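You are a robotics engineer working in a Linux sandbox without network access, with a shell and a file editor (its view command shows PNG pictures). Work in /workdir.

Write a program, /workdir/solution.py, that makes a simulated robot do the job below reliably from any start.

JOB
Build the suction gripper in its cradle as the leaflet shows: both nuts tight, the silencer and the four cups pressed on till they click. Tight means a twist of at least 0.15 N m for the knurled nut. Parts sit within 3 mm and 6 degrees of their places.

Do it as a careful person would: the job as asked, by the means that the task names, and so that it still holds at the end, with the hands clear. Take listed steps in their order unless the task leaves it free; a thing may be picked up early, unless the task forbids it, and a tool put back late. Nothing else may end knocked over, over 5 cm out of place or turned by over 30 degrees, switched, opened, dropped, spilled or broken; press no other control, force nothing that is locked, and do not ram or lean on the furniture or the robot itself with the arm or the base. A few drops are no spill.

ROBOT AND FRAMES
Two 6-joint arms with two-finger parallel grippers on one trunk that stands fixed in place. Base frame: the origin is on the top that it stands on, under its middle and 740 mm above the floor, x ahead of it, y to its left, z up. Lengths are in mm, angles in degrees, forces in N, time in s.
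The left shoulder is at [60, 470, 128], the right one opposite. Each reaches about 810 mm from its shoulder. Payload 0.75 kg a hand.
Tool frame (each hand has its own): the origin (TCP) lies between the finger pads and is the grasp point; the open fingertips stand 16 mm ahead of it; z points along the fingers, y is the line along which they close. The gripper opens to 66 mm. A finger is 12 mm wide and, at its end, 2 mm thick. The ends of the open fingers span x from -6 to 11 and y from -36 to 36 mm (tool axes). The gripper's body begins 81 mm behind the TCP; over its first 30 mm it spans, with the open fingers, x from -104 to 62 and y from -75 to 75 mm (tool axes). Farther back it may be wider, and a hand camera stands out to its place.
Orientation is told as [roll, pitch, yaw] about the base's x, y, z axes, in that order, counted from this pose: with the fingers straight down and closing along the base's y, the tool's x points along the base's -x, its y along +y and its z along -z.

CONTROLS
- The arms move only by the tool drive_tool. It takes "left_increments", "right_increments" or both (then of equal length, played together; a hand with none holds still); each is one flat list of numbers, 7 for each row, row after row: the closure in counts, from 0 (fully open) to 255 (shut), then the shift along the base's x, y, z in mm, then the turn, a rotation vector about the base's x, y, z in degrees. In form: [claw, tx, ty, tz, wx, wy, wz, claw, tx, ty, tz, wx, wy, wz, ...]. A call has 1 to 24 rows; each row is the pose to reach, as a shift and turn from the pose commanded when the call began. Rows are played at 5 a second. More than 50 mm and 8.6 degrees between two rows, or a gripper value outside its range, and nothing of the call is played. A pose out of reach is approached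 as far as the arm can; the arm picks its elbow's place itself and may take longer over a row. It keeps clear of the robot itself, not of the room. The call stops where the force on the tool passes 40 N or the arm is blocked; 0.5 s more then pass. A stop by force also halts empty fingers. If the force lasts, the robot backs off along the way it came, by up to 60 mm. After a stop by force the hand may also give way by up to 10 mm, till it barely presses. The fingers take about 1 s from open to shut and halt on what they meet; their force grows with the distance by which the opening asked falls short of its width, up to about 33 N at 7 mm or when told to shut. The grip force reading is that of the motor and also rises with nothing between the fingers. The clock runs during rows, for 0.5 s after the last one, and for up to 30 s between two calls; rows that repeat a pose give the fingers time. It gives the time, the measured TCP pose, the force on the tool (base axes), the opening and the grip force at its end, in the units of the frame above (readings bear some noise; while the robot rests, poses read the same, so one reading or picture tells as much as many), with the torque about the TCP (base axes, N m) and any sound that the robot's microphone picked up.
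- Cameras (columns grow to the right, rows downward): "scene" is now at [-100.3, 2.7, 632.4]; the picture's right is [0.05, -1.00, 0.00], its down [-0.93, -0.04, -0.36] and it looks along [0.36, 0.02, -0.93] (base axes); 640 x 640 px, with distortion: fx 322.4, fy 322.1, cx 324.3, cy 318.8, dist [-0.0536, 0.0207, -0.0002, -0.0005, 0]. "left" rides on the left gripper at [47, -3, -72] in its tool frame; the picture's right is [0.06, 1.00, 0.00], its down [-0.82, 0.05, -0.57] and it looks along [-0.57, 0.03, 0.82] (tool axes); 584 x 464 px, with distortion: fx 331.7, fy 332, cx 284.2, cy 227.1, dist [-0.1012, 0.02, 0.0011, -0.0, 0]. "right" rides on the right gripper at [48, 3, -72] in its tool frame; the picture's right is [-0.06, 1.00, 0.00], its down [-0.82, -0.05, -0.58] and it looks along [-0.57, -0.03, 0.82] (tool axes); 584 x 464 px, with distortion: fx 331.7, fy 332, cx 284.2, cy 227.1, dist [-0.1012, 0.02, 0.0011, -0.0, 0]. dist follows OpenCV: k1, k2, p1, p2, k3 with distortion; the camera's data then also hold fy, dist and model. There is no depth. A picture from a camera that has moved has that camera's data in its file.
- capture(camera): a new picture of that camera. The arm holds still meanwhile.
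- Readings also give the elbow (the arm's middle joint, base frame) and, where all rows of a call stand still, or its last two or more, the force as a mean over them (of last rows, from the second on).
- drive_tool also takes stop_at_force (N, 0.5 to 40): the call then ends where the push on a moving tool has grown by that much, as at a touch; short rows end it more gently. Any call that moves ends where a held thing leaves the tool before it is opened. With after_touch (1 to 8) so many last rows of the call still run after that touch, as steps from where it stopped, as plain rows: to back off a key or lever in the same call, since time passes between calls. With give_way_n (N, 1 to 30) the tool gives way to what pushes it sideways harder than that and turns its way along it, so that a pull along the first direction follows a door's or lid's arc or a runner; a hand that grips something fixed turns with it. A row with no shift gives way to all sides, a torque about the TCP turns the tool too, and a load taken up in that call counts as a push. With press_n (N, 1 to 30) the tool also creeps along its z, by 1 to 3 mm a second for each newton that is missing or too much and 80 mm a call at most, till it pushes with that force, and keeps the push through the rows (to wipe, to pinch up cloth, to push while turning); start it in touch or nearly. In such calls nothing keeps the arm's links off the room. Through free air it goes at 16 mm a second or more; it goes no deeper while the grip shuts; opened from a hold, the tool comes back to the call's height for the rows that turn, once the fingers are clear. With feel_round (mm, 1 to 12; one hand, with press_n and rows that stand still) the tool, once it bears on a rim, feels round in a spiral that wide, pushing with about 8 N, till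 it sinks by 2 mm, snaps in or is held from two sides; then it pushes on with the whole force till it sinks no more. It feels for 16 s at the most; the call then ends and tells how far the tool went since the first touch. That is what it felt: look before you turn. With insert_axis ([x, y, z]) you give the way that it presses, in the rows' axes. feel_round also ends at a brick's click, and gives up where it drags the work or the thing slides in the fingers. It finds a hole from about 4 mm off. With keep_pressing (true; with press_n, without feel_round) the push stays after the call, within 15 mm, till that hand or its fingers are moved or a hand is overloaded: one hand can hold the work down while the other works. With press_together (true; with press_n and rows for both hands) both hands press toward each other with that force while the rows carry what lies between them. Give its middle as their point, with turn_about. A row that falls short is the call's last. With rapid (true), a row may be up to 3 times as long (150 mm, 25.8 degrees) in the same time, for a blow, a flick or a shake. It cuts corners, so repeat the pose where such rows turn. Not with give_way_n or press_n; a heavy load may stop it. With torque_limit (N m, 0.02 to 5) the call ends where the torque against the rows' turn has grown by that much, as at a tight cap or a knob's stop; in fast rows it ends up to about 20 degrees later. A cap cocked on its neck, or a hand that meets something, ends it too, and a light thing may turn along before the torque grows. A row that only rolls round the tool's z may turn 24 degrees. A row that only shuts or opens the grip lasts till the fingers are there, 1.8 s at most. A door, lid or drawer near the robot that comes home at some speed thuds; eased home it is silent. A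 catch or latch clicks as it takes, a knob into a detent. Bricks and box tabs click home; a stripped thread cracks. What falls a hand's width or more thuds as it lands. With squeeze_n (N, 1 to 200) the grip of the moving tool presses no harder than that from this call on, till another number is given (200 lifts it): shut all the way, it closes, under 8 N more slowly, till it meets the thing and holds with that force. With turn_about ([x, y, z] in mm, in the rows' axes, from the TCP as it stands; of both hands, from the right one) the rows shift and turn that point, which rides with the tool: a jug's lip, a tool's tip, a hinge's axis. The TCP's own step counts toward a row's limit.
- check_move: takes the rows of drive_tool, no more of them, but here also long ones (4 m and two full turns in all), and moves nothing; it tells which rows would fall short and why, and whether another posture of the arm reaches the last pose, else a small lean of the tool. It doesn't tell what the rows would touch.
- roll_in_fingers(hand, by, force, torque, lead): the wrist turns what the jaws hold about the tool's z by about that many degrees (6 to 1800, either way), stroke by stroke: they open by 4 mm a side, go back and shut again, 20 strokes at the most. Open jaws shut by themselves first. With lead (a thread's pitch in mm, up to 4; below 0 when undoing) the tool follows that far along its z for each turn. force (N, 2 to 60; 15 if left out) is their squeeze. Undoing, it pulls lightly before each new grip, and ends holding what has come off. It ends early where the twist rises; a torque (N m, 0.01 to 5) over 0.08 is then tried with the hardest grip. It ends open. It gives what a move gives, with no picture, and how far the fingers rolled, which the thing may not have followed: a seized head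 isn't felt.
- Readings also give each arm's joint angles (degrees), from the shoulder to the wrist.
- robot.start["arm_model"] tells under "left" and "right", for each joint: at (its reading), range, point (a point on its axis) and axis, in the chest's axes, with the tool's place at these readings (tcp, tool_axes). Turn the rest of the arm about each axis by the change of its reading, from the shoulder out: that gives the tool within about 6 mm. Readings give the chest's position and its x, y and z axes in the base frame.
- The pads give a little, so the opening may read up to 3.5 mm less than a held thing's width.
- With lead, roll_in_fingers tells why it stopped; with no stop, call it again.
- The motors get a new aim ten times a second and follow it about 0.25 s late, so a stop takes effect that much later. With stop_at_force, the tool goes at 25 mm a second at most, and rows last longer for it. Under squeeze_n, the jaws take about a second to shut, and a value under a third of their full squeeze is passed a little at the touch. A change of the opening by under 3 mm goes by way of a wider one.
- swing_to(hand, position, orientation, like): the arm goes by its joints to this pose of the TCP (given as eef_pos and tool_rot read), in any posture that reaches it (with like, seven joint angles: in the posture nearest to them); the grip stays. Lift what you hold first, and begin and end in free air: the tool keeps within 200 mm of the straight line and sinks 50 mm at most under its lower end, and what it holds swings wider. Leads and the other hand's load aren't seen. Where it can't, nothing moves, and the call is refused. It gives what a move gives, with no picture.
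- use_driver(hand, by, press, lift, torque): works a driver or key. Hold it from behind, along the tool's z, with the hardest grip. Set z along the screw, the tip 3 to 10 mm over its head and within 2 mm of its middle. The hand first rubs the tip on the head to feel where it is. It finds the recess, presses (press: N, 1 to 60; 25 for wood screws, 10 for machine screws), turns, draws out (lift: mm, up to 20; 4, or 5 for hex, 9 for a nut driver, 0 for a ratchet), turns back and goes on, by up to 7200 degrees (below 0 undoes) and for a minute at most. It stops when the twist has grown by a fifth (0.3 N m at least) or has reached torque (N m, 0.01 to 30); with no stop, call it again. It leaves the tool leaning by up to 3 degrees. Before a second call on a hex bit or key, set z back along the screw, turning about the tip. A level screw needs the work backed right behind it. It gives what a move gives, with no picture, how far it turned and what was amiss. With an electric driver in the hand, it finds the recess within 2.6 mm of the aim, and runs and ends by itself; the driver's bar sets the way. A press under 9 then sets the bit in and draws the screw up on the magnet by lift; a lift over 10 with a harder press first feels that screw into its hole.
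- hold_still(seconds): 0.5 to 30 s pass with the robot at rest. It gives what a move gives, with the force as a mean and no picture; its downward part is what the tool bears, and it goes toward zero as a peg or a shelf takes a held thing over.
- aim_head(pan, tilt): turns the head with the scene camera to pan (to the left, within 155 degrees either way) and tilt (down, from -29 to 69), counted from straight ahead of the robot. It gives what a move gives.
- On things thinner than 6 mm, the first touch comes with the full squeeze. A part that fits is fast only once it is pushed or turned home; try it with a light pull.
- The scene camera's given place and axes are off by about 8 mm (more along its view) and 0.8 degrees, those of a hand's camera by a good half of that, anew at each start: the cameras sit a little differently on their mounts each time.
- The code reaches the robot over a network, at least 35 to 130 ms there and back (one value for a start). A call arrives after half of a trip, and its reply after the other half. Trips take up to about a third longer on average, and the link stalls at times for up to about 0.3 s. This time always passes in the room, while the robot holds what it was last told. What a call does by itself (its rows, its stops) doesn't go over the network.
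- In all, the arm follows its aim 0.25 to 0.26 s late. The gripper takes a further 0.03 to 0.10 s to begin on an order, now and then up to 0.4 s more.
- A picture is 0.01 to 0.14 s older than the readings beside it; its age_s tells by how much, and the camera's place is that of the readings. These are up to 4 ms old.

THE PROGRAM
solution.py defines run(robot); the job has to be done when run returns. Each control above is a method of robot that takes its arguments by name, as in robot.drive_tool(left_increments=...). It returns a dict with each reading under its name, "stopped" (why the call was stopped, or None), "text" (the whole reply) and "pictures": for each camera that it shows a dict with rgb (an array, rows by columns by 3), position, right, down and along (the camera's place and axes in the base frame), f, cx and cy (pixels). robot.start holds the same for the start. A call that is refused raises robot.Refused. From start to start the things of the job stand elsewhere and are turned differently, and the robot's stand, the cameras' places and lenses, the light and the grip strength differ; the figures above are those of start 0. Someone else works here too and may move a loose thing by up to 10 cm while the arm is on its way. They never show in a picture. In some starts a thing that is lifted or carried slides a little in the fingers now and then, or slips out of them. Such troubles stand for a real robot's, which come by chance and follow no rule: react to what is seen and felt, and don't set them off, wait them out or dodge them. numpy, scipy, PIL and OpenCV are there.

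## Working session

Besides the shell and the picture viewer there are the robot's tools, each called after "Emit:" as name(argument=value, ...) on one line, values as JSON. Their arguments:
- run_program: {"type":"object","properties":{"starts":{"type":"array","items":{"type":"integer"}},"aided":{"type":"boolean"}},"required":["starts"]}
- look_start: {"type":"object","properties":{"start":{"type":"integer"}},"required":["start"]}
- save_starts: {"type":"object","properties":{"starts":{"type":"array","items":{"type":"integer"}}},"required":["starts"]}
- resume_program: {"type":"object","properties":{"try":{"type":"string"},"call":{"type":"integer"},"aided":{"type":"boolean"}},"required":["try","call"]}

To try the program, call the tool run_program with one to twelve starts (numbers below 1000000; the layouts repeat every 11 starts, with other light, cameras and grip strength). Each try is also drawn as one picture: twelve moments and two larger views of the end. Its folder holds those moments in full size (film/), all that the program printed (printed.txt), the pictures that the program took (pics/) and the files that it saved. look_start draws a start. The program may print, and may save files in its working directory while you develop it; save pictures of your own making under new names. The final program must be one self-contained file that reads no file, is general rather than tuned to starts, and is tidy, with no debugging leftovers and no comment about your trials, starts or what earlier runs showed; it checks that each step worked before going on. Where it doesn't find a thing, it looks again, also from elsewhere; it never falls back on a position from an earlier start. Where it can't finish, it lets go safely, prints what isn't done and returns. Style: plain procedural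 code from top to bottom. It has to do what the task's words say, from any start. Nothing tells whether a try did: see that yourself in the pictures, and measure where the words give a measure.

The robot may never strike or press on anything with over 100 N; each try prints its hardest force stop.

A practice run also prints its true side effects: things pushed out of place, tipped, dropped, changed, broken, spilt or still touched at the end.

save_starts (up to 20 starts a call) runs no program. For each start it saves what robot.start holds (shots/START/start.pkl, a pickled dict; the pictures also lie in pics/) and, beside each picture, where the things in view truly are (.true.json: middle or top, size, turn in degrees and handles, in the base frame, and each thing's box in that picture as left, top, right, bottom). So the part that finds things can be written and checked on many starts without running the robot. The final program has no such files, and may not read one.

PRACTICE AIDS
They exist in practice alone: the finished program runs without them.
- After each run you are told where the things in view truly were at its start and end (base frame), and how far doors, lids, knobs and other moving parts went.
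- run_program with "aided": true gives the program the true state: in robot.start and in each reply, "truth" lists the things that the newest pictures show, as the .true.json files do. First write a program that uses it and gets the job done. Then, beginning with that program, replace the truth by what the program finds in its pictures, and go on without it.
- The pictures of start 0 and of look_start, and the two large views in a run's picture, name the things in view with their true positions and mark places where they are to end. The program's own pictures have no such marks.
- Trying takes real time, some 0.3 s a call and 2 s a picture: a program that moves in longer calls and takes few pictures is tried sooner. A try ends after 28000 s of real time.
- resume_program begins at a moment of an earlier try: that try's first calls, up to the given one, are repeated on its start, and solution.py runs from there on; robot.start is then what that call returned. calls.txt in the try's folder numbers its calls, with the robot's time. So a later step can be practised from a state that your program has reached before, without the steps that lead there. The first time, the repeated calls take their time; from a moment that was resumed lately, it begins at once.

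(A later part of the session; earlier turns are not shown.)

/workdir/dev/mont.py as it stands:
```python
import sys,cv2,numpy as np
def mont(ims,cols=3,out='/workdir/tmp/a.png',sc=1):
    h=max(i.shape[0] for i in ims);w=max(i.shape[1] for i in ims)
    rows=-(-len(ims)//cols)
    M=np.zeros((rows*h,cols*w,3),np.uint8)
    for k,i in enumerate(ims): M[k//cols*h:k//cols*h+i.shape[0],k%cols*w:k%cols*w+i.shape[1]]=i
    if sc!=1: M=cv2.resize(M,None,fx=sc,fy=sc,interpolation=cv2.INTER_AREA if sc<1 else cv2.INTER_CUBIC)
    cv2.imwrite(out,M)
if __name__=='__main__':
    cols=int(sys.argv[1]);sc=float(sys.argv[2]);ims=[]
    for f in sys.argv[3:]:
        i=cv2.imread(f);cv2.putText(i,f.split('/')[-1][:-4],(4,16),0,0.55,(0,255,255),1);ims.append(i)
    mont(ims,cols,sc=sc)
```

Emit:
run_program(starts=[11,12,13,14,15,16,17,18,19,20,21], aided=true)

```text
start 11: the program ran to its end; ended at 361 s after 222 calls; force stops 0; side effects: none; picture: runs/017_start11/film.png
truly, at the start (base frame, mm): gripper body middle [256.0, -176.0, 27.0], turned 102.0 degrees; retaining plate middle [143.0, -211.0, 19.0], turned 94.0 degrees; cup stem middle [266.0, 143.0, 30.0], turned 116.0 degrees; cup stem middle [246.0, 184.0, 30.0], turned 116.0 degrees; cup stem middle [227.0, 224.0, 30.0], turned 116.0 degrees; cup stem middle [208.0, 265.0, 30.0], turned 116.0 degrees; suction cup middle [143.0, 191.0, 20.0], turned 93.0 degrees; suction cup middle [141.0, 239.0, 20.0], turned 93.0 degrees; suction cup middle [138.0, 287.0, 20.0], turned 93.0 degrees; suction cup middle [135.0, 334.0, 20.0], turned 93.0 degrees; knurled nut middle [-15.0, 96.0, 10.0], turned 123.0 degrees; knurled nut middle [22.0, 206.0, 10.0], turned 111.0 degrees; exhaust silencer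 middle [7.0, 263.0, 15.0], turned 98.0 degrees; stem holder middle [237.0, 204.0, 8.0], turned 116.0 degrees; plate rest middle [143.0, -211.0, 8.0], turned -176.0 degrees; cup holder middle [139.0, 263.0, 7.0], turned 93.0 degrees
truly, at the end (base frame, mm): gripper body middle [115.0, 0.0, 39.0], turned 90.0 degrees; retaining plate middle [155.0, -210.0, 19.0], turned 91.0 degrees; cup stem middle [132.0, -68.0, 66.0], turned 88.0 degrees; cup stem middle [97.0, -68.0, 66.0], turned 85.0 degrees; cup stem middle [132.0, 68.0, 66.0], turned 91.0 degrees; cup stem middle [97.0, 69.0, 66.0], turned 84.0 degrees; suction cup middle [143.0, 191.0, 20.0], turned 93.0 degrees; suction cup middle [141.0, 239.0, 20.0], turned 93.0 degrees; suction cup middle [138.0, 287.0, 20.0], turned 93.0 degrees; suction cup middle [135.0, 334.0, 20.0], turned 93.0 degrees; knurled nut middle [-15.0, 96.0, 10.0], turned 123.0 degrees; knurled nut middle [22.0, 206.0, 10.0], turned 111.0 degrees; exhaust silencer middle [7.0, 263.0, 15.0], turned 98.0 degrees; stem holder middle [236.0, 205.0, 8.0], turned 116.0 degrees; cup holder middle [139.0, 263.0, 7.0], turned 93.0 degrees; plate rest middle [143.0, -211.0, 8.0], turned -176.0 degrees
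[217] TROUBLE plate stopped in row 7 (right hand): the held thing left the tool; the commanded pose is now the measured one
calls 222 robot s 361.2 real s 492

start 12: the program crashed; ended at 749 s after 449 calls; force stops 0; side effects: sg knob0 is still touched; picture: runs/017_start12/film.png
truly, at the start (base frame, mm): gripper body middle [56.0, 191.0, 27.0], turned -111.0 degrees; retaining plate middle [201.0, 228.0, 19.0], turned -82.0 degrees; cup stem middle [-17.0, -136.0, 30.0], turned -73.0 degrees; cup stem middle [-4.0, -179.0, 30.0], turned -73.0 degrees; cup stem middle [9.0, -222.0, 30.0], turned -73.0 degrees; cup stem middle [23.0, -265.0, 30.0], turned -73.0 degrees; suction cup middle [141.0, -156.0, 20.0], turned -94.0 degrees; suction cup middle [137.0, -204.0, 20.0], turned -94.0 degrees; suction cup middle [134.0, -252.0, 20.0], turned -94.0 degrees; suction cup middle [131.0, -300.0, 20.0], turned -94.0 degrees; knurled nut middle [170.0, -96.0, 10.0], turned -93.0 degrees; knurled nut middle [236.0, -92.0, 10.0], turned -75.0 degrees; exhaust silencer middle [74.0, -205.0, 15.0], turned -87.0 degrees; black antistatic tote middle [500.0, 480.0, 28.0], turned -92.0 degrees; plate rest middle [201.0, 228.0, 8.0], turned 8.0 degrees; price list book middle [500.0, -370.0, 8.0], turned -96.0 degrees
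truly, at the end (base frame, mm): gripper body middle [135.0, 50.0, 39.0], turned -90.0 degrees; retaining plate middle [135.0, 51.0, 55.0], turned -90.0 degrees; cup stem middle [152.0, 119.0, 66.0], turned -101.0 degrees; cup stem middle [118.0, 119.0, 66.0], turned -92.0 degrees; cup stem middle [152.0, -18.0, 66.0], turned -97.0 degrees; cup stem middle [117.0, -17.0, 66.0], turned -89.0 degrees; suction cup middle [141.0, -156.0, 20.0], turned -94.0 degrees; suction cup middle [137.0, -204.0, 20.0], turned -94.0 degrees; suction cup middle [134.0, -252.0, 20.0], turned -94.0 degrees; suction cup middle [131.0, -300.0, 20.0], turned -94.0 degrees; knurled nut middle [135.0, 20.0, 69.0], turned -10.0 degrees; knurled nut middle [135.0, 80.0, 68.0], turned -49.0 degrees; exhaust silencer middle [74.0, -205.0, 15.0], turned -87.0 degrees; leaflet middle [373.0, -5.0, 133.0], turned -89.0 degrees; plate rest middle [201.0, 228.0, 8.0], turned 8.0 degrees; cup holder middle [136.0, -228.0, 7.0], turned -94.0 degrees
calls 449 robot s 749.0 real s 1219
Traceback (most recent call last):
  File "solution.py", line 1318, in run
    try: _run(_Proxy(robot))
         ~~~~^^^^^^^^^^^^^^^
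  File "solution.py", line 1242, in run
    build(job)
    ~~~~~^^^^^
  File "solution.py", line 1215, in build
    fit_part(job, max(places, key=lambda place: reach_to(arm, seat_of(job, place))))
    ~~~~~~~~^^^^^^^^^^^^^^^^^^^^^^^^^^^^^^^^^^^^^^^^^^^^^^^^^^^^^^^^^^^^^^^^^^^^^^^^
  File "solution.py", line 1314, in fit_part
    note('STEP',kind);return _fit_part(job,place,*a)
                             ~~~~~~~~~^^^^^^^^^^^^^^
  File "solution.py", line 1189, in fit_part
    screw_down(job, arm, place)
    ~~~~~~~~~~^^^^^^^^^^^^^^^^^
  File "solution.py", line 1156, in screw_down
    play(job, arm, [arm.joints])
    ~~~~^^^^^^^^^^^^^^^^^^^^^^^^
  File "solution.py", line 785, in play
    reply = job.robot.drive_tool(**rows_for(arm, aims[first:first + 24]), **options)
  File "solution.py", line 1267, in _call
    try: o=getattr(s._r,name)(**k)
           ~~~~~~~~~~~~~~~~~~^^^^^
Refused: row 1 steps farther than a row can; nothing moved

start 13: the program crashed; ended at 790 s after 475 calls; force stops 0; side effects: sg knob1 is still touched; picture: runs/017_start13/film.png
truly, at the start (base frame, mm): gripper body middle [235.0, -185.0, 27.0], turned 74.0 degrees; retaining plate middle [-1.0, -172.0, 19.0], turned 73.0 degrees; cup stem middle [207.0, 196.0, 30.0], turned 82.0 degrees; cup stem middle [214.0, 241.0, 30.0], turned 82.0 degrees; cup stem middle [220.0, 285.0, 30.0], turned 82.0 degrees; cup stem middle [226.0, 330.0, 30.0], turned 82.0 degrees; suction cup middle [110.0, 205.0, 20.0], turned 85.0 degrees; suction cup middle [114.0, 252.0, 20.0], turned 85.0 degrees; suction cup middle [118.0, 300.0, 20.0], turned 85.0 degrees; suction cup middle [123.0, 348.0, 20.0], turned 85.0 degrees; knurled nut middle [28.0, 131.0, 10.0], turned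 102.0 degrees; knurled nut middle [-67.0, 175.0, 10.0], turned 52.0 degrees; exhaust silencer middle [8.0, 240.0, 15.0], turned 77.0 degrees; stem holder middle [217.0, 263.0, 8.0], turned 82.0 degrees; cup holder middle [116.0, 276.0, 7.0], turned 85.0 degrees
truly, at the end (base frame, mm): gripper body middle [115.0, 0.0, 39.0], turned 90.0 degrees; retaining plate middle [114.0, 0.0, 55.0], turned 90.0 degrees; cup stem middle [132.0, -68.0, 66.0], turned 62.0 degrees; cup stem middle [132.0, 68.0, 66.0], turned 56.0 degrees; cup stem middle [97.0, 68.0, 66.0], turned 34.0 degrees; suction cup middle [110.0, 205.0, 20.0], turned 85.0 degrees; suction cup middle [114.0, 252.0, 20.0], turned 85.0 degrees; suction cup middle [118.0, 300.0, 20.0], turned 85.0 degrees; suction cup middle [123.0, 348.0, 20.0], turned 85.0 degrees; knurled nut middle [115.0, -30.0, 68.0], turned -113.0 degrees; knurled nut middle [115.0, 30.0, 70.0], turned -123.0 degrees; exhaust silencer middle [8.0, 240.0, 15.0], turned 77.0 degrees; plate rest middle [-1.0, -172.0, 8.0], turned 163.0 degrees; cup holder middle [116.0, 276.0, 7.0], turned 85.0 degrees; stem holder middle [214.0, 267.0, 8.0], turned 81.0 degrees; leaflet middle [-231.0, 31.0, 133.0], turned 81.0 degrees
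calls 475 robot s 790.0 real s 1176
Traceback (most recent call last):
  File "solution.py", line 1318, in run
    try: _run(_Proxy(robot))
         ~~~~^^^^^^^^^^^^^^^
  File "solution.py", line 1242, in run
    build(job)
    ~~~~~^^^^^
  File "solution.py", line 1215, in build
    fit_part(job, max(places, key=lambda place: reach_to(arm, seat_of(job, place))))
    ~~~~~~~~^^^^^^^^^^^^^^^^^^^^^^^^^^^^^^^^^^^^^^^^^^^^^^^^^^^^^^^^^^^^^^^^^^^^^^^^
  File "solution.py", line 1314, in fit_part
    note('STEP',kind);return _fit_part(job,place,*a)
                             ~~~~~~~~~^^^^^^^^^^^^^^
  File "solution.py", line 1189, in fit_part
    screw_down(job, arm, place)
    ~~~~~~~~~~^^^^^^^^^^^^^^^^^
  File "solution.py", line 1156, in screw_down
    play(job, arm, [arm.joints])
    ~~~~^^^^^^^^^^^^^^^^^^^^^^^^
  File "solution.py", line 785, in play
    reply = job.robot.drive_tool(**rows_for(arm, aims[first:first + 24]), **options)
  File "solution.py", line 1267, in _call
    try: o=getattr(s._r,name)(**k)
           ~~~~~~~~~~~~~~~~~~^^^^^
Refused: row 1 steps farther than a row can; nothing moved

start 14: the program ran to its end; ended at 155 s after 86 calls; force stops 0; side effects: sg stem0 is still touched; picture: runs/017_start14/film.png
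truly, at the start (base frame, mm): gripper body middle [71.0, 280.0, 27.0], turned -85.0 degrees; retaining plate middle [152.0, 256.0, 19.0], turned -96.0 degrees; cup stem middle [41.0, -160.0, 30.0], turned -117.0 degrees; cup stem middle [20.0, -200.0, 30.0], turned -117.0 degrees; cup stem middle [0.0, -240.0, 30.0], turned -117.0 degrees; cup stem middle [-21.0, -280.0, 30.0], turned -117.0 degrees; suction cup middle [119.0, -150.0, 20.0], turned -90.0 degrees; suction cup middle [119.0, -198.0, 20.0], turned -90.0 degrees; suction cup middle [120.0, -246.0, 20.0], turned -90.0 degrees; suction cup middle [120.0, -294.0, 20.0], turned -90.0 degrees; knurled nut middle [184.0, -126.0, 10.0], turned -94.0 degrees; knurled nut middle [101.0, -98.0, 10.0], turned -82.0 degrees; exhaust silencer middle [231.0, -284.0, 15.0], turned -113.0 degrees; black antistatic tote middle [500.0, 480.0, 28.0], turned -92.0 degrees; price list book middle [500.0, -370.0, 8.0], turned -96.0 degrees; black antistatic tote middle [500.0, -740.0, 28.0], turned -86.0 degrees
truly, at the end (base frame, mm): gripper body middle [135.0, 50.0, 39.0], turned -90.0 degrees; retaining plate middle [152.0, 256.0, 19.0], turned -96.0 degrees; cup stem middle [321.0, -467.0, 215.0], turned 147.0 degrees; cup stem middle [20.0, -201.0, 30.0], turned -117.0 degrees; cup stem middle [0.0, -241.0, 30.0], turned -117.0 degrees; cup stem middle [-21.0, -281.0, 30.0], turned -117.0 degrees; suction cup middle [119.0, -150.0, 20.0], turned -90.0 degrees; suction cup middle [119.0, -198.0, 20.0], turned -90.0 degrees; suction cup middle [120.0, -246.0, 20.0], turned -90.0 degrees; suction cup middle [120.0, -294.0, 20.0], turned -90.0 degrees; knurled nut middle [184.0, -126.0, 10.0], turned -94.0 degrees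; knurled nut middle [101.0, -98.0, 10.0], turned -82.0 degrees; exhaust silencer middle [231.0, -284.0, 15.0], turned -113.0 degrees; black antistatic tote middle [500.0, 480.0, 28.0], turned -92.0 degrees; price list book middle [500.0, -370.0, 8.0], turned -96.0 degrees; plate rest middle [152.0, 256.0, 8.0], turned -6.0 degrees
[81] TROUBLE stem the stem is not where it should be
calls 86 robot s 154.4 real s 210

start 15: the program ran to its end; ended at 1107 s after 721 calls; force stops 0; side effects: none; picture: runs/017_start15/film.png
truly, at the start (base frame, mm): gripper body middle [12.0, 159.0, 27.0], turned -64.0 degrees; retaining plate middle [189.0, 214.0, 19.0], turned -94.0 degrees; cup stem middle [31.0, -178.0, 30.0], turned -84.0 degrees; cup stem middle [36.0, -222.0, 30.0], turned -84.0 degrees; cup stem middle [41.0, -267.0, 30.0], turned -84.0 degrees; cup stem middle [45.0, -312.0, 30.0], turned -84.0 degrees; suction cup middle [127.0, -219.0, 20.0], turned -91.0 degrees; suction cup middle [127.0, -267.0, 20.0], turned -91.0 degrees; suction cup middle [126.0, -315.0, 20.0], turned -91.0 degrees; suction cup middle [125.0, -363.0, 20.0], turned -91.0 degrees; knurled nut middle [207.0, -212.0, 10.0], turned -88.0 degrees; knurled nut middle [310.0, -284.0, 10.0], turned -61.0 degrees; exhaust silencer middle [240.0, -340.0, 15.0], turned -63.0 degrees; leaflet middle [399.0, -9.0, 133.0], turned -72.0 degrees; price list book middle [500.0, -470.0, 8.0], turned -96.0 degrees; cup holder middle [126.0, -291.0, 7.0], turned -91.0 degrees
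truly, at the end (base frame, mm): gripper body middle [135.0, -50.0, 39.0], turned -90.0 degrees; retaining plate middle [135.0, -51.0, 55.0], turned -90.0 degrees; cup stem middle [152.0, -119.0, 66.0], turned -102.0 degrees; cup stem middle [117.0, -118.0, 66.0], turned -102.0 degrees; suction cup middle [153.0, 18.0, 94.0], turned -87.0 degrees; suction cup middle [118.0, 18.0, 94.0], turned -81.0 degrees; suction cup middle [152.0, -119.0, 94.0], turned -83.0 degrees; suction cup middle [117.0, -118.0, 94.0], turned -144.0 degrees; knurled nut middle [135.0, -80.0, 68.0], turned -33.0 degrees; knurled nut middle [135.0, -20.0, 68.0], turned 8.0 degrees; exhaust silencer middle [135.0, -50.0, 74.0], turned -19.0 degrees; price list book middle [500.0, -470.0, 8.0], turned -96.0 degrees; black antistatic tote middle [500.0, 380.0, 28.0], turned -92.0 degrees; cup holder middle [127.0, -291.0, 7.0], turned -91.0 degrees; plate rest middle [189.0, 214.0, 8.0], turned -4.0 degrees; stem holder middle [38.0, -245.0, 8.0], turned -84.0 degrees
[666] TROUBLE cup a place is out of the arm's reach
[721] DONE
calls 721 robot s 1107.2 real s 1692

start 16: the program crashed; ended at 672 s after 421 calls; force stops 0; side effects: sg knob0 on the floor; picture: runs/017_start16/film.png
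truly, at the start (base frame, mm): gripper body middle [203.0, -218.0, 27.0], turned 86.0 degrees; retaining plate middle [28.0, -165.0, 19.0], turned 94.0 degrees; cup stem middle [245.0, 33.0, 30.0], turned 96.0 degrees; cup stem middle [240.0, 77.0, 30.0], turned 96.0 degrees; cup stem middle [236.0, 122.0, 30.0], turned 96.0 degrees; cup stem middle [231.0, 167.0, 30.0], turned 96.0 degrees; suction cup middle [110.0, 100.0, 20.0], turned 89.0 degrees; suction cup middle [111.0, 148.0, 20.0], turned 89.0 degrees; suction cup middle [112.0, 196.0, 20.0], turned 89.0 degrees; suction cup middle [113.0, 244.0, 20.0], turned 89.0 degrees; knurled nut middle [-41.0, 130.0, 10.0], turned 119.0 degrees; knurled nut middle [11.0, 219.0, 10.0], turned 120.0 degrees; exhaust silencer middle [171.0, 127.0, 15.0], turned 122.0 degrees; stem holder middle [238.0, 100.0, 8.0], turned 96.0 degrees; cup holder middle [112.0, 172.0, 7.0], turned 89.0 degrees; plate rest middle [28.0, -165.0, 8.0], turned -176.0 degrees
truly, at the end (base frame, mm): gripper body middle [115.0, -50.0, 39.0], turned 90.0 degrees; retaining plate middle [115.0, -50.0, 55.0], turned 90.0 degrees; cup stem middle [132.0, -118.0, 66.0], turned 80.0 degrees; cup stem middle [97.0, -118.0, 66.0], turned 81.0 degrees; cup stem middle [132.0, 18.0, 66.0], turned 79.0 degrees; cup stem middle [97.0, 18.0, 66.0], turned 116.0 degrees; suction cup middle [110.0, 100.0, 20.0], turned 89.0 degrees; suction cup middle [111.0, 148.0, 20.0], turned 89.0 degrees; suction cup middle [112.0, 196.0, 20.0], turned 89.0 degrees; suction cup middle [113.0, 244.0, 20.0], turned 89.0 degrees; knurled nut middle [252.0, -1164.0, -728.0], turned 37.0 degrees; knurled nut middle [115.0, -80.0, 73.0], turned 85.0 degrees;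 exhaust silencer middle [171.0, 127.0, 15.0], turned 122.0 degrees; cup holder middle [112.0, 172.0, 7.0], turned 89.0 degrees; stem holder middle [236.0, 106.0, 8.0], turned 96.0 degrees
[359] TROUBLE nut the nut is not where it should be
[416] TROUBLE nut the nut is not where it should be
calls 421 robot s 672.2 real s 890
Traceback (most recent call last):
  File "solution.py", line 1318, in run
    try: _run(_Proxy(robot))
         ~~~~^^^^^^^^^^^^^^^
  File "solution.py", line 1242, in run
    build(job)
    ~~~~~^^^^^
  File "solution.py", line 1213, in build
    arm = arm_for(job, loose(job, kind)[0])
                       ~~~~~~~~~~~~~~~~^^^
IndexError: list index out of range

start 17: the program ran to its end; ended at 363 s after 225 calls; force stops 0; side effects: none; picture: runs/017_start17/film.png
truly, at the start (base frame, mm): gripper body middle [175.0, -203.0, 27.0], turned 97.0 degrees; retaining plate middle [22.0, -158.0, 19.0], turned 95.0 degrees; cup stem middle [257.0, 114.0, 30.0], turned 110.0 degrees; cup stem middle [241.0, 156.0, 30.0], turned 110.0 degrees; cup stem middle [226.0, 198.0, 30.0], turned 110.0 degrees; cup stem middle [210.0, 241.0, 30.0], turned 110.0 degrees; suction cup middle [121.0, 185.0, 20.0], turned 94.0 degrees; suction cup middle [117.0, 233.0, 20.0], turned 94.0 degrees; suction cup middle [114.0, 281.0, 20.0], turned 94.0 degrees; suction cup middle [110.0, 329.0, 20.0], turned 94.0 degrees; knurled nut middle [103.0, 136.0, 10.0], turned 81.0 degrees; knurled nut middle [-4.0, 201.0, 10.0], turned 87.0 degrees; exhaust silencer middle [60.0, 195.0, 15.0], turned 84.0 degrees; stem holder middle [234.0, 177.0, 8.0], turned 110.0 degrees; cup holder middle [116.0, 257.0, 7.0], turned 94.0 degrees
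truly, at the end (base frame, mm): gripper body middle [115.0, 0.0, 39.0], turned 90.0 degrees; retaining plate middle [117.0, -127.0, 47.0], turned 91.0 degrees; cup stem middle [133.0, -68.0, 66.0], turned 79.0 degrees; cup stem middle [98.0, -68.0, 66.0], turned 68.0 degrees; cup stem middle [132.0, 68.0, 66.0], turned 88.0 degrees; cup stem middle [97.0, 68.0, 66.0], turned 82.0 degrees; suction cup middle [121.0, 185.0, 20.0], turned 94.0 degrees; suction cup middle [117.0, 233.0, 20.0], turned 94.0 degrees; suction cup middle [114.0, 281.0, 20.0], turned 94.0 degrees; suction cup middle [110.0, 329.0, 20.0], turned 94.0 degrees; knurled nut middle [103.0, 136.0, 10.0], turned 81.0 degrees; knurled nut middle [-4.0, 201.0, 10.0], turned 87.0 degrees; exhaust silencer middle [60.0, 195.0, 15.0], turned 84.0 degrees; cup holder middle [116.0, 257.0, 7.0], turned 94.0 degrees; stem holder middle [232.0, 181.0, 8.0], turned 111.0 degrees
[220] TROUBLE plate stopped in row 9 (right hand): the held thing left the tool; the commanded pose is now the measured one
calls 225 robot s 363.0 real s 465

start 18: the program ran to its end; ended at 699 s after 401 calls; force stops 1, the hardest at 40 N; side effects: sg knob1 is still touched; picture: runs/017_start18/film.png
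truly, at the start (base frame, mm): gripper body middle [19.0, 223.0, 27.0], turned -67.0 degrees; retaining plate middle [145.0, 290.0, 19.0], turned -76.0 degrees; cup stem middle [1.0, -149.0, 30.0], turned -72.0 degrees; cup stem middle [15.0, -192.0, 30.0], turned -72.0 degrees; cup stem middle [29.0, -235.0, 30.0], turned -72.0 degrees; cup stem middle [43.0, -277.0, 30.0], turned -72.0 degrees; suction cup middle [132.0, -136.0, 20.0], turned -95.0 degrees; suction cup middle [128.0, -184.0, 20.0], turned -95.0 degrees; suction cup middle [124.0, -232.0, 20.0], turned -95.0 degrees; suction cup middle [119.0, -280.0, 20.0], turned -95.0 degrees; knurled nut middle [208.0, -145.0, 10.0], turned -62.0 degrees; knurled nut middle [205.0, -193.0, 10.0], turned -83.0 degrees; exhaust silencer middle [227.0, -292.0, 15.0], turned -69.0 degrees; black antistatic tote middle [500.0, 480.0, 28.0], turned -92.0 degrees; price list book middle [500.0, -370.0, 8.0], turned -96.0 degrees; black antistatic tote middle [500.0, -740.0, 28.0], turned -86.0 degrees
truly, at the end (base frame, mm): gripper body middle [135.0, 50.0, 39.0], turned -90.0 degrees; retaining plate middle [134.0, 49.0, 55.0], turned -90.0 degrees; cup stem middle [152.0, 117.0, 66.0], turned -101.0 degrees; cup stem middle [117.0, 117.0, 66.0], turned -79.0 degrees; cup stem middle [152.0, -19.0, 66.0], turned -95.0 degrees; cup stem middle [117.0, -19.0, 66.0], turned -81.0 degrees; suction cup middle [132.0, -136.0, 20.0], turned -95.0 degrees; suction cup middle [128.0, -184.0, 20.0], turned -95.0 degrees; suction cup middle [124.0, -232.0, 20.0], turned -95.0 degrees; suction cup middle [119.0, -280.0, 20.0], turned -95.0 degrees; knurled nut middle [135.0, 80.0, 69.0], turned 61.0 degrees; knurled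 nut middle [331.0, -471.0, 220.0], turned 108.0 degrees; exhaust silencer middle [227.0, -292.0, 15.0], turned -69.0 degrees; black antistatic tote middle [500.0, 480.0, 28.0], turned -92.0 degrees; price list book middle [500.0, -370.0, 8.0], turned -96.0 degrees; plate rest middle [145.0, 290.0, 8.0], turned 14.0 degrees
[367] TROUBLE nut stopped in row 3 (right hand): the force on the tool passed its limit at 40 N (the readings are from after the stop); the commanded pose is now the measured one
[396] TROUBLE nut a pose is out of the arm's reach
calls 401 robot s 698.8 real s 1034

start 19: the program crashed; ended at 575 s after 346 calls; force stops 0; side effects: sg knob0 is still touched; picture: runs/017_start19/film.png
truly, at the start (base frame, mm): gripper body middle [46.0, 241.0, 27.0], turned -93.0 degrees; retaining plate middle [188.0, 322.0, 19.0], turned -95.0 degrees; cup stem middle [43.0, -165.0, 30.0], turned -110.0 degrees; cup stem middle [27.0, -208.0, 30.0], turned -110.0 degrees; cup stem middle [12.0, -250.0, 30.0], turned -110.0 degrees; cup stem middle [-3.0, -292.0, 30.0], turned -110.0 degrees; suction cup middle [108.0, -134.0, 20.0], turned -85.0 degrees; suction cup middle [112.0, -182.0, 20.0], turned -85.0 degrees; suction cup middle [116.0, -230.0, 20.0], turned -85.0 degrees; suction cup middle [120.0, -278.0, 20.0], turned -85.0 degrees; knurled nut middle [230.0, -53.0, 10.0], turned -115.0 degrees; knurled nut middle [176.0, -191.0, 10.0], turned -99.0 degrees; exhaust silencer middle [293.0, -175.0, 15.0], turned -126.0 degrees; black antistatic tote middle [500.0, 480.0, 28.0], turned -92.0 degrees; leaflet middle [451.0, 93.0, 133.0], turned -106.0 degrees; cup holder middle [114.0, -206.0, 7.0], turned -85.0 degrees
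truly, at the end (base frame, mm): gripper body middle [135.0, 51.0, 39.0], turned -90.0 degrees; retaining plate middle [135.0, 51.0, 55.0], turned -90.0 degrees; cup stem middle [153.0, 119.0, 66.0], turned -124.0 degrees; cup stem middle [118.0, 119.0, 66.0], turned -124.0 degrees; cup stem middle [153.0, -17.0, 66.0], turned -133.0 degrees; cup stem middle [118.0, -17.0, 66.0], turned -139.0 degrees; suction cup middle [108.0, -134.0, 20.0], turned -85.0 degrees; suction cup middle [112.0, -182.0, 20.0], turned -85.0 degrees; suction cup middle [116.0, -230.0, 20.0], turned -85.0 degrees; suction cup middle [120.0, -278.0, 20.0], turned -85.0 degrees; knurled nut middle [135.0, 81.0, 70.0], turned 172.0 degrees; knurled nut middle [176.0, -191.0, 10.0], turned -99.0 degrees; exhaust silencer middle [293.0, -175.0, 15.0], turned -126.0 degrees; plate rest middle [188.0, 322.0, 8.0], turned -5.0 degrees; black antistatic tote middle [500.0, 480.0, 28.0], turned -92.0 degrees; cup holder middle [114.0, -206.0, 7.0], turned -85.0 degrees
calls 346 robot s 575.2 real s 847
Traceback (most recent call last):
  File "solution.py", line 1318, in run
    try: _run(_Proxy(robot))
         ~~~~^^^^^^^^^^^^^^^
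  File "solution.py", line 1242, in run
    build(job)
    ~~~~~^^^^^
  File "solution.py", line 1215, in build
    fit_part(job, max(places, key=lambda place: reach_to(arm, seat_of(job, place))))
    ~~~~~~~~^^^^^^^^^^^^^^^^^^^^^^^^^^^^^^^^^^^^^^^^^^^^^^^^^^^^^^^^^^^^^^^^^^^^^^^^
  File "solution.py", line 1314, in fit_part
    note('STEP',kind);return _fit_part(job,place,*a)
                             ~~~~~~~~~^^^^^^^^^^^^^^
  File "solution.py", line 1189, in fit_part
    screw_down(job, arm, place)
    ~~~~~~~~~~^^^^^^^^^^^^^^^^^
  File "solution.py", line 1156, in screw_down
    play(job, arm, [arm.joints])
    ~~~~^^^^^^^^^^^^^^^^^^^^^^^^
  File "solution.py", line 785, in play
    reply = job.robot.drive_tool(**rows_for(arm, aims[first:first + 24]), **options)
  File "solution.py", line 1267, in _call
    try: o=getattr(s._r,name)(**k)
           ~~~~~~~~~~~~~~~~~~^^^^^
Refused: row 1 steps farther than a row can; nothing moved

start 20: the program ran to its end; ended at 371 s after 233 calls; force stops 0; side effects: sg body is still touched; picture: runs/017_start20/film.png
truly, at the start (base frame, mm): gripper body middle [209.0, -189.0, 27.0], turned 92.0 degrees; retaining plate middle [91.0, -249.0, 19.0], turned 113.0 degrees; cup stem middle [256.0, 186.0, 30.0], turned 92.0 degrees; cup stem middle [254.0, 231.0, 30.0], turned 92.0 degrees; cup stem middle [253.0, 276.0, 30.0], turned 92.0 degrees; cup stem middle [252.0, 321.0, 30.0], turned 92.0 degrees; suction cup middle [114.0, 200.0, 20.0], turned 80.0 degrees; suction cup middle [122.0, 247.0, 20.0], turned 80.0 degrees; suction cup middle [131.0, 294.0, 20.0], turned 80.0 degrees; suction cup middle [139.0, 342.0, 20.0], turned 80.0 degrees; knurled nut middle [63.0, 140.0, 10.0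], turned 124.0 degrees; knurled nut middle [-7.0, 112.0, 10.0], turned 76.0 degrees; exhaust silencer middle [26.0, 247.0, 15.0], turned 59.0 degrees; stem holder middle [254.0, 254.0, 8.0], turned 92.0 degrees; cup holder middle [127.0, 271.0, 7.0], turned 80.0 degrees; plate rest middle [91.0, -249.0, 8.0], turned -157.0 degrees
truly, at the end (base frame, mm): gripper body middle [331.0, -461.0, 194.0], turned 1.0 degrees; retaining plate middle [329.0, -462.0, 210.0], turned 1.0 degrees; cup stem middle [261.0, -480.0, 214.0], turned -26.0 degrees; cup stem middle [260.0, -445.0, 214.0], turned -45.0 degrees; cup stem middle [396.0, -478.0, 227.0], turned -33.0 degrees; cup stem middle [396.0, -443.0, 227.0], turned -50.0 degrees; suction cup middle [114.0, 200.0, 20.0], turned 80.0 degrees; suction cup middle [122.0, 247.0, 20.0], turned 80.0 degrees; suction cup middle [131.0, 294.0, 20.0], turned 80.0 degrees; suction cup middle [139.0, 342.0, 20.0], turned 80.0 degrees; knurled nut middle [63.0, 140.0, 10.0], turned 124.0 degrees; knurled nut middle [-7.0, 112.0, 10.0], turned 76.0 degrees; exhaust silencer middle [26.0, 247.0, 15.0], turned 59.0 degrees; stem holder middle [253.0, 255.0, 8.0], turned 92.0 degrees; cup holder middle [127.0, 271.0, 7.0], turned 80.0 degrees; plate rest middle [91.0, -249.0, 8.0], turned -157.0 degrees
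[228] TROUBLE plate stopped in row 24 (right hand): the held thing left the tool; the commanded pose is now the measured one
calls 233 robot s 370.6 real s 571

start 21: the program ran to its end; ended at 1139 s after 705 calls; force stops 0; side effects: none; picture: runs/017_start21/film.png
truly, at the start (base frame, mm): gripper body middle [56.0, 256.0, 27.0], turned -64.0 degrees; retaining plate middle [171.0, 297.0, 19.0], turned -86.0 degrees; cup stem middle [51.0, -101.0, 30.0], turned -95.0 degrees; cup stem middle [47.0, -145.0, 30.0], turned -95.0 degrees; cup stem middle [44.0, -190.0, 30.0], turned -95.0 degrees; cup stem middle [40.0, -235.0, 30.0], turned -95.0 degrees; suction cup middle [116.0, -162.0, 20.0], turned -82.0 degrees; suction cup middle [122.0, -210.0, 20.0], turned -82.0 degrees; suction cup middle [129.0, -257.0, 20.0], turned -82.0 degrees; suction cup middle [135.0, -305.0, 20.0], turned -82.0 degrees; knurled nut middle [151.0, -104.0, 10.0], turned -91.0 degrees; knurled nut middle [225.0, -213.0, 10.0], turned -87.0 degrees; exhaust silencer middle [241.0, -275.0, 15.0], turned -63.0 degrees; black antistatic tote middle [500.0, 480.0, 28.0], turned -92.0 degrees; plate rest middle [171.0, 297.0, 8.0], turned 4.0 degrees; price list book middle [500.0, -370.0, 8.0], turned -96.0 degrees
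truly, at the end (base frame, mm): gripper body middle [135.0, 50.0, 39.0], turned -90.0 degrees; retaining plate middle [135.0, 50.0, 55.0], turned -90.0 degrees; cup stem middle [153.0, 118.0, 66.0], turned -107.0 degrees; cup stem middle [118.0, 118.0, 66.0], turned -102.0 degrees; cup stem middle [152.0, -18.0, 66.0], turned -109.0 degrees; cup stem middle [117.0, -18.0, 66.0], turned -105.0 degrees; suction cup middle [153.0, 118.0, 94.0], turned -50.0 degrees; suction cup middle [118.0, 118.0, 94.0], turned -43.0 degrees; suction cup middle [152.0, -18.0, 94.0], turned -46.0 degrees; suction cup middle [117.0, -18.0, 94.0], turned -79.0 degrees; knurled nut middle [135.0, 80.0, 68.0], turned -121.0 degrees; knurled nut middle [135.0, 20.0, 68.0], turned 20.0 degrees; exhaust silencer middle [135.0, 50.0, 74.0], turned -14.0 degrees; black antistatic tote middle [500.0, 480.0, 28.0], turned -92.0 degrees; price list book middle [500.0, -370.0, 8.0], turned -96.0 degrees; plate rest middle [171.0, 297.0, 8.0], turned 4.0 degrees
[705] DONE
calls 705 robot s 1139.2 real s 1701
```

```bash
cd /workdir; cat > dev/n.sh <<'P'
#!/bin/bash
# n.sh run from to [width]
awk -F'[][]' -v a=$2 -v b=$3 '$2>=a && $2<=b' /workdir/runs/$1/notes.txt | grep -v -e 'every row' -e 'SEE arm ok' | sed -e 's/  */ /g' -e 's/, /,/g' -e "s/stopped in row/row/; s/; the commanded.*//; s/ moved \[[^]]*\]//; s/'//g" | cut -c1-${4:-190}
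P
chmod +x dev/n.sh; dev/n.sh 017_start11 208 217; echo; dev/n.sh 017_start17 213 220; echo; dev/n.sh 017_start20 222 229; echo; dev/n.sh 017_start14 71 81
```

```text
[208] fetch/settle r [137.3,-207.1,33.0] [1.6,-1.7,92.5] F [-1.0,-0.2,0.8] T 0.04 w 63.8 0.0 
[209] fetch/settle r [138.9,-206.1,34.7] [1.3,-2.2,91.9] F [0.2,0.2,-0.4] T 0.04 w 63.8 0.0 
[210] fetch/settle r [138.4,-206.1,34.7] [1.4,-2.2,92.2] F [0.7,0.2,0.3] T 0.04 w 63.8 0.2 
[210] SETTLE 5 [-0.34 0.22 0.01 -0.49 -0.05 0.16]
[211] SEE plate ok 0.78 at [ 142.81 -210.57 15.98] yaw -266.1 tilt 0.1 slot [-4.39 3.42 -0.02 0.03 -0.08 0.86] ERR [-0.18 0.43 -0.02] t0 y94 0.1s
[212] fetch/set_fingers r [138.1,-206.3,34.6] [1.3,-2.2,92.4] F [-0.1,2.8,2.8] T 0.07 w 53.3 32.8 
[213] fetch/glide r [136.7,-209.3,43.7] [1.6,-1.4,92.8] F [-0.9,-2.4,-3.8] T -0.06 w 53.3 32.1 
[214] fetch/glide r [136.5,-205.8,83.3] [1.6,-2.1,92.8] F [1.4,4.1,-1.9] T 0.06 w 53.3 32.9 
[215] SEE plate ok 0.75 at [ 142.13 -210.02 64.55] yaw -265.8 tilt 0.4 slot [ 0.35 0.08 -0.62 0.44 -0.26 0.18] ERR [ 0.15 0.97 -0.45] t0 y94 0.3s
[217] carry/travel/glide r [134.4,-204.7,130.9] [1.5,-2.4,93.3] F [1.3,2.2,1.3] T 0.0 w 0.0 26.2 {stopped: row 7 (right hand): the held thing left the tool
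[217] PRINT TROUBLE plate row 7 (right hand): the held thing left the tool

[213] fetch/set_fingers r [24.9,-158.7,33.8] [0.3,0.8,93.3] F [-0.6,-1.0,0.9] T 0.02 w 53.2 33.3 
[214] fetch/glide r [26.1,-160.0,46.6] [0.0,0.9,93.2] F [0.2,2.5,-2.3] T 0.03 w 53.2 33.0 
[215] fetch/glide r [23.7,-159.2,82.6] [0.4,1.0,93.6] F [-0.8,5.4,-1.3] T -0.01 w 53.2 33.2 
[216] SEE plate ok 0.74 at [ 22.03 -159.11 64.73] yaw -264.5 tilt 0.2 slot [ 0.25 0.14 -0.15 -0.06 -0.08 -0.02] ERR [ 2.04 -0.11 -0.27] t0 y95 0.3s
[218] carry/travel/glide r [24.8,-159.1,128.9] [0.4,1.0,93.6] F [0.1,0.8,-2.3] T 0.01 w 53.2 32.7 
[219] carry/travel/glide r [128.2,-223.3,130.6] [1.0,0.5,93.6] F [-0.5,1.4,0.6] T 0.02 w 53.2 32.9 
[220] carry/travel/glide r [120.8,-82.2,116.7] [0.9,2.1,90.3] F [1.0,8.9,-0.4] T -0.01 w 8.5 0.0 {stopped: row 9 (right hand): the held thing left the tool
[220] PRINT TROUBLE plate row 9 (right hand): the held thing left the tool

[222] enter/settle r [107.0,8.1,107.9] [1.8,-2.6,90.5] F [0.0,-3.4,-3.9] T -0.04 w 53.4 22.9 
[223] enter/settle r [107.0,8.2,108.0] [1.8,-2.6,90.5] F [0.0,-3.2,-3.1] T 0.02 w 53.4 22.8 
[224] enter/settle r [107.0,6.7,106.5] [1.9,-2.1,90.4] F [-1.2,-3.7,-3.2] T 0.0 w 53.4 23.1 
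[225] enter/settle r [107.1,7.7,106.8] [1.8,-2.3,90.4] F [-0.3,-1.3,-3.5] T 0.04 w 53.4 23.1 
[225] SETTLE 4 [-0.2 -0.12 0.38 0.3 0.3 0.1 ]
[226] SEE plate ok 0.76 at [112.65 -2.08 85.58] yaw 89.4 tilt 0.5 slot [-0.19 0.1 -3.59 0.05 -0.1 -0.28] ERR [-2.38 -2.08 -0.42] t1 y90 0.1s
[227] enter r [107.3,8.1,99.7] [1.8,-1.6,90.4] F [1.6,3.9,-1.3] T -0.02 w 53.4 22.4 
[228] push_home/glide r [107.0,8.1,74.2] [2.0,-2.5,90.1] F [0.2,-5.0,-2.6] T -0.03 w 10.5 22.8 {stopped: row 24 (right hand): the held thing left the tool
[228] PRINT TROUBLE plate row 24 (right hand): the held thing left the tool
[229] park/travel/glide l [327.2,473.1,220.4] [0.2,0.4,1.4] F [2.2,-0.8,-0.5] T -0.01 w 19.9 0.1 

[71] fetch/set_fingers r [41.7,-163.3,40.0] [1.3,-21.4,89.6] F [0.3,2.6,0.5] T 0.01 w 8.6 27.2 
[72] fetch/glide r [41.5,-164.4,52.6] [1.3,-21.2,90.0] F [-0.9,0.8,-3.5] T 0.03 w 8.6 26.7 
[73] fetch/glide r [40.9,-163.0,88.2] [1.5,-21.3,89.8] F [-0.7,3.9,-0.6] T 0.07 w 8.6 27.0 
[74] SEE stem ok 0.72 at [ 42.08 -154.25 54.97] yaw -266.9 tilt 0.6 slot [ 0.2 -0.06 0.05 -0.56 0.65 0. ] ERR [1.84 5.73 0.47] t0 y-117 0.1s
[76] carry/travel/glide r [40.7,-161.9,119.0] [1.6,-21.3,89.7] F [-1.7,0.9,-1.2] T 0.02 w 8.6 27.1 
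[77] carry/travel/glide r [125.8,-223.7,121.9] [2.3,-21.8,89.3] F [1.0,4.3,1.5] T 0.03 w 8.6 26.9 
[78] carry/travel/glide r [154.7,113.4,108.6] [1.1,-20.0,77.5] F [1.2,7.0,0.3] T -0.01 w 8.6 26.6 
[79] carry/travel/glide r [152.5,114.8,109.1] [1.5,-21.5,77.6] F [1.0,6.4,-0.5] T -0.04 w 8.6 26.9 
[80] SEE stem MISS 0.50 at [156.12 121.26 73.91] yaw 80.9 tilt 0.7 slot [ 0.2 -0.06 0.05 -0.56 0.65 0. ] ERR [ 3.82 3.21 -1.59] t0 y-129 0.1s
[80] SEE body ok 0.92 at [137.7 51.59 11.64] yaw 89.8 tilt 0.2 slot [-0.11 -0.18 -0.35 -0.21 0.25 0.03] ERR [2.65 1.7 0.14] t0 y-90 0.1s
[81] SEE stem MISS 0.54 at [155.23 121.38 74.9 ] yaw 80.7 tilt 0.7 slot [ 0.2 -0.06 0.05 -0.56 0.65 0. ] ERR [ 2.97 3.27 -0.6 ] t0 y-129 0.4s
[81] PRINT TROUBLE stem the stem is not where it should be
```

```bash
cd /workdir; dev/n.sh 017_start19 339 346; echo; dev/n.sh 017_start16 346 359; echo;  dev/n.sh 017_start16 405 416
```

```text
[339] screw_down/settle r [138.8,80.4,95.7] [-2.6,2.6,137.3] F [1.3,11.7,2.4] T -0.05 w 33.9 0.0 
[340] screw_down/settle r [139.4,77.3,83.2] [-1.6,3.8,137.1] F [-0.9,-11.3,-3.7] T 0.02 w 33.9 0.0 
[341] screw_down/settle r [139.6,79.5,81.0] [-1.7,3.5,137.1] F [0.2,1.7,0.7] T -0.01 w 33.9 0.0 
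[342] screw_down/settle r [140.1,79.1,81.9] [-1.8,3.8,136.7] F [0.2,-3.9,-0.1] T -0.03 w 33.9 0.1 
[342] SETTLE 5 [ 0.03 -0.47 -1.46 -0.09 0.31 0.18]
[343] SEE nut ok 0.70 at [138.22 80.07 62.95] yaw -269.8 tilt 0.3 slot [-0.31 -0.04 -1.85 -0.16 -0.01 0. ] ERR [3.18 0.1 1.95] t0 y39 0.4s
[344] screw_down/set_fingers r [139.8,79.4,81.7] [-2.0,3.6,136.8] F [2.1,11.9,7.4] T 0.0 w 22.6 18.7 {squeeze_n: 22} 
[345] screw_down/roll_by r [139.6,77.3,74.5] [-6.7,8.8,-83.9] F [2.2,9.3,3.1] T 0.06 w 22.6 18.5 {torque_limit: 0.1} 
[346] REFUSED drive_tool row 1 steps farther than a row can; nothing moved
[346] Traceback (most recent call last):

[346] enter/settle l [110.6,-85.6,88.0] [-3.2,-2.1,81.3] F [0.6,-4.6,-1.7] T 0.01 w 22.8 29.0 
[347] enter/settle l [112.0,-86.6,90.7] [-3.8,-2.0,81.0] F [1.1,-15.2,1.7] T -0.01 w 22.8 28.7 
[348] enter/settle l [111.8,-84.6,89.7] [-3.6,-2.5,81.2] F [1.8,-18.5,1.5] T 0.01 w 22.8 29.1 
[348] SETTLE 14 [ 0.01 -0.97 0.03 -0.2 0.59 0.34]
[349] SEE nut ok 0.59 at [110.45 -80.47 70.22] yaw 83.8 tilt 0.9 slot [-0.32 0.05 -0.05 0.18 2.36 0. ] ERR [-3.7 -1.44 -0.78] t2 y-36 0.1s
[350] enter l [111.3,-82.8,84.8] [-3.4,-3.1,81.2] F [-1.3,7.3,-3.2] T 0.02 w 22.8 29.3 
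[350] LEFT 7.53
[351] screw_down/roll_by l [111.9,-83.4,90.9] [0.6,4.6,-142.3] F [0.0,-5.9,2.8] T 0.01 w 22.8 28.7 {torque_limit: 0.1} 
[352] screw_down/let_go l [111.7,-82.2,90.8] [0.3,4.9,-142.4] F [-0.2,0.3,-2.8] T -0.02 w 22.8 28.8 
[353] screw_down/let_go/set_fingers l [111.9,-81.7,94.9] [0.2,5.0,-142.4] F [-1.2,9.3,-2.9] T -0.05 w 34.0 0.1 
[354] screw_down/roll_freely/roll_by l [111.7,-83.7,92.1] [-3.6,-2.9,80.6] F [1.9,-16.6,1.4] T -0.04 w 34.0 0.0 {heard: thud,thud}
[355] screw_down/settle l [111.3,-83.9,83.7] [-2.6,-0.1,80.0] F [-1.1,7.1,-2.2] T -0.01 w 34.0 0.0 
[356] screw_down/settle l [112.3,-85.8,79.4] [-2.9,0.2,80.3] F [0.1,5.2,-2.1] T 0.01 w 34.0 0.0 
[357] screw_down/settle l [112.3,-85.8,79.4] [-2.9,0.2,80.3] F [0.0,1.4,-0.7] T -0.03 w 34.0 0.2 
[358] screw_down/settle l [111.7,-85.7,80.7] [-2.8,0.1,80.4] F [1.3,-12.0,2.5] T 0.01 w 34.0 0.2 
[358] SETTLE 4 [ 0.3 0.56 -1.43 -0.16 0.15 -0.2 ]
[359] SEE nut MISS 0.10 at [110.41 -81.1 63.88] yaw 89.9 tilt 0.2 slot [0. 0. 0. 0. 0. 0.] ERR [ 99.38 -300.11 63.88] t0 y120 0.4s
[359] PRINT TROUBLE nut the nut is not where it should be

[405] enter/settle l [112.0,-85.0,89.5] [-2.9,-2.3,81.0] F [1.9,-11.5,1.1] T 0.02 w 22.4 29.1 
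[406] enter/settle l [112.2,-85.4,89.6] [-2.9,-2.2,81.0] F [-0.9,6.4,-2.9] T 0.02 w 22.4 28.7 
[407] enter/settle l [111.8,-85.4,87.5] [-2.8,-2.1,81.4] F [-0.9,6.7,-2.7] T -0.04 w 22.4 29.1 
[407] SETTLE 14 [ 0.21 -0.42 2.52 0.19 0.06 0.03]
[408] SEE nut ok 0.66 at [110.31 -81.26 67.86] yaw 84.0 tilt 0.6 slot [-0.31 -0.01 -0.19 -0.12 3.23 0. ] ERR [-3.74 -2.18 -0.14] t2 y-54 0.1s
[409] enter l [112.1,-85.4,82.8] [-2.6,-2.4,81.4] F [-0.3,7.8,-7.2] T -0.07 w 22.4 28.8 
[409] LEFT 5.42
[410] screw_down/roll_by l [113.1,-85.1,83.0] [0.3,3.7,-142.0] F [1.3,6.4,-5.9] T 0.02 w 22.4 28.9 {torque_limit: 0.1} 
[411] screw_down/let_go l [113.1,-85.1,83.0] [0.3,3.7,-142.2] F [0.5,-9.9,-0.6] T 0.02 w 22.4 28.8 
[412] screw_down/let_go/set_fingers l [113.0,-85.2,83.1] [0.4,3.7,-142.2] F [0.8,-9.9,1.1] T -0.03 w 34.3 0.0 
[413] screw_down/roll_freely/roll_by l [112.9,-85.9,86.8] [-2.8,-2.2,81.2] F [-0.2,-7.3,0.6] T 0.04 w 34.3 0.0 
[414] screw_down/settle l [112.0,-85.8,83.4] [-3.3,0.9,80.7] F [0.6,-0.9,0.0] T -0.05 w 34.3 0.1 
[415] screw_down/settle l [111.8,-84.5,79.1] [-3.2,0.4,80.7] F [-0.6,-4.1,0.2] T -0.02 w 34.3 0.1 
[415] SETTLE 2 [ 0.18 -0.48 0.43 0.1 0.53 0.14]
[416] SEE nut MISS 0.00 at [110.48 -81.23 63.88] yaw 89.9 tilt 0.2 slot [0. 0. 0. 0. 0. 0.] ERR [-4.55 -1.24 0.88] t0 y85 0.0s
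[416] PRINT TROUBLE nut the nut is not where it should be
```

```bash
cd /workdir; grep -h "screw_down/roll" runs/017_start15/notes.txt | sed -e 's/screw_down.//; s/, /,/g; s/ w .*stopped.*/ STOP/; s/ w .*//' | awk '{print $1,$4,$5,$9,$10}' | sed -n '1,8p;21,30p'; echo;  grep -h "screw_down/roll" runs/017_start13/notes.txt | sed -e 's/screw_down.//; s/, /,/g; s/ w .*stopped.*/ STOP/; s/ w .*//' | awk '{print $1,$4,$5,$9,$10}' | sed -n '1,6p;19,40p'; dev/n.sh 017_start15 660 666 150 | tail -5; grep LEAN runs/017_start15/notes.txt | tail -3; python3 dev/mont.py 3 1 runs/017_start14/ov/0074_stem.jpg runs/017_start14/ov/008[01]_stem.jpg
```

```text
[295] [133.6,-20.8,87.5] [-1.3,2.2,-87.1] 0.05 
[298] [133.9,-23.9,86.4] [-0.2,-2.3,139.5] 0.03 
[303] [133.5,-21.5,85.0] [-0.8,0.7,-86.2] 0.05 
[306] [134.0,-20.4,86.2] [-0.1,-1.2,139.8] 0.02 
[309] [133.2,-21.2,84.4] [-1.0,0.3,-86.4] 0.05 
[312] [133.5,-20.6,84.8] [0.3,-1.1,139.8] 0.03 
[317] [133.7,-20.6,83.4] [-1.5,0.2,-86.7] 0.02 
[320] [135.5,-18.7,84.9] [0.4,-1.3,139.4] 0.01 
[420] [134.5,-80.0,87.5] [-1.9,1.7,-89.5] 0.06 
[423] [135.0,-79.7,87.7] [-0.1,-2.8,139.4] 0.01 
[428] [133.5,-80.5,83.9] [-0.9,0.9,-88.4] 0.0 
[431] [133.4,-80.1,84.0] [-0.2,-1.3,139.5] -0.02 
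[435] [133.3,-80.3,83.2] [-0.3,1.0,-87.9] 0.05 
[438] [132.8,-79.7,83.4] [-0.6,-1.2,139.5] 0.07 
[447] [133.8,-79.8,83.3] [-0.4,1.1,-88.4] 0.01 
[450] [134.1,-78.5,83.5] [-1.0,-1.2,139.7] 0.02 
[453] [133.3,-80.8,83.3] [-0.1,0.8,-88.2] -0.01 
[456] [132.4,-80.7,83.2] [-0.4,-0.8,139.3] -0.05 

[296] [118.3,-19.3,84.8] [-3.3,-0.3,-138.4] 0.05 
[299] [118.3,-19.4,84.9] [2.5,-2.0,84.6] 0.02 
[305] [119.2,-18.7,79.7] [-3.7,-0.3,-138.3] -0.05 
[308] [119.5,-18.0,79.8] [2.8,-2.5,85.1] -0.02 
[312] [119.3,-18.6,79.1] [-3.5,-0.4,-138.6] 0.04 
[315] [119.0,-18.1,79.4] [2.8,-2.3,85.2] -0.02 
[369] [119.9,-16.4,80.2] [-9.7,1.9,-95.5] -0.26 STOP
[372] [120.5,-15.8,83.0] [-6.7,8.3,-62.6] 0.06 
[426] [118.7,41.1,83.5] [-3.2,-0.9,-138.1] 0.02 
[429] [118.7,43.4,81.9] [2.6,-2.0,86.6] 0.02 
[439] [118.4,41.1,78.6] [-3.5,-2.5,-138.2] 0.03 
[442] [119.5,43.6,75.8] [4.2,-1.1,88.0] 0.03 
[446] [119.4,40.9,80.2] [-5.4,-1.3,-138.0] 0.04 
[449] [119.3,42.1,77.0] [4.8,-3.5,87.5] 0.04 
[454] [119.1,40.8,81.2] [-6.7,-0.3,-137.8] 0.05 
[457] [120.4,41.8,77.3] [5.0,-5.1,87.6] -0.01 
[464] [119.0,39.9,82.1] [-8.9,2.0,-138.3] 0.09 
[467] [119.5,39.8,77.5] [5.0,-8.0,86.3] 0.04 
[474] [117.9,39.9,80.9] [-9.9,6.6,-139.0] 0.03 
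[663] fetch/roomiest/can_reach right hand would fall short: row 10,11,12,13 (row 10: the arm would meet the robots body; short by 3.0 mm and 0.0 degre
[664] fetch/roomiest/can_reach right hand would fall short: row 11,12,13 (row 11: the arm would meet the robots body; short by 48.0 mm and 0.0 degrees
[665] fetch/roomiest/can_reach right hand would fall short: row 11,12,13 (row 11: the arm would meet the robots body; short by 46.0 mm and 0.0 degrees
[666] fetch/roomiest/can_reach right hand would fall short: row 11,12,13 (row 11: the arm would meet the robots body; short by 45.0 mm and 0.0 degrees
[666] PRINT TROUBLE cup a place is out of the arms reach
[597] LEAN 0
[639] LEAN 0
[691] LEAN -15
```

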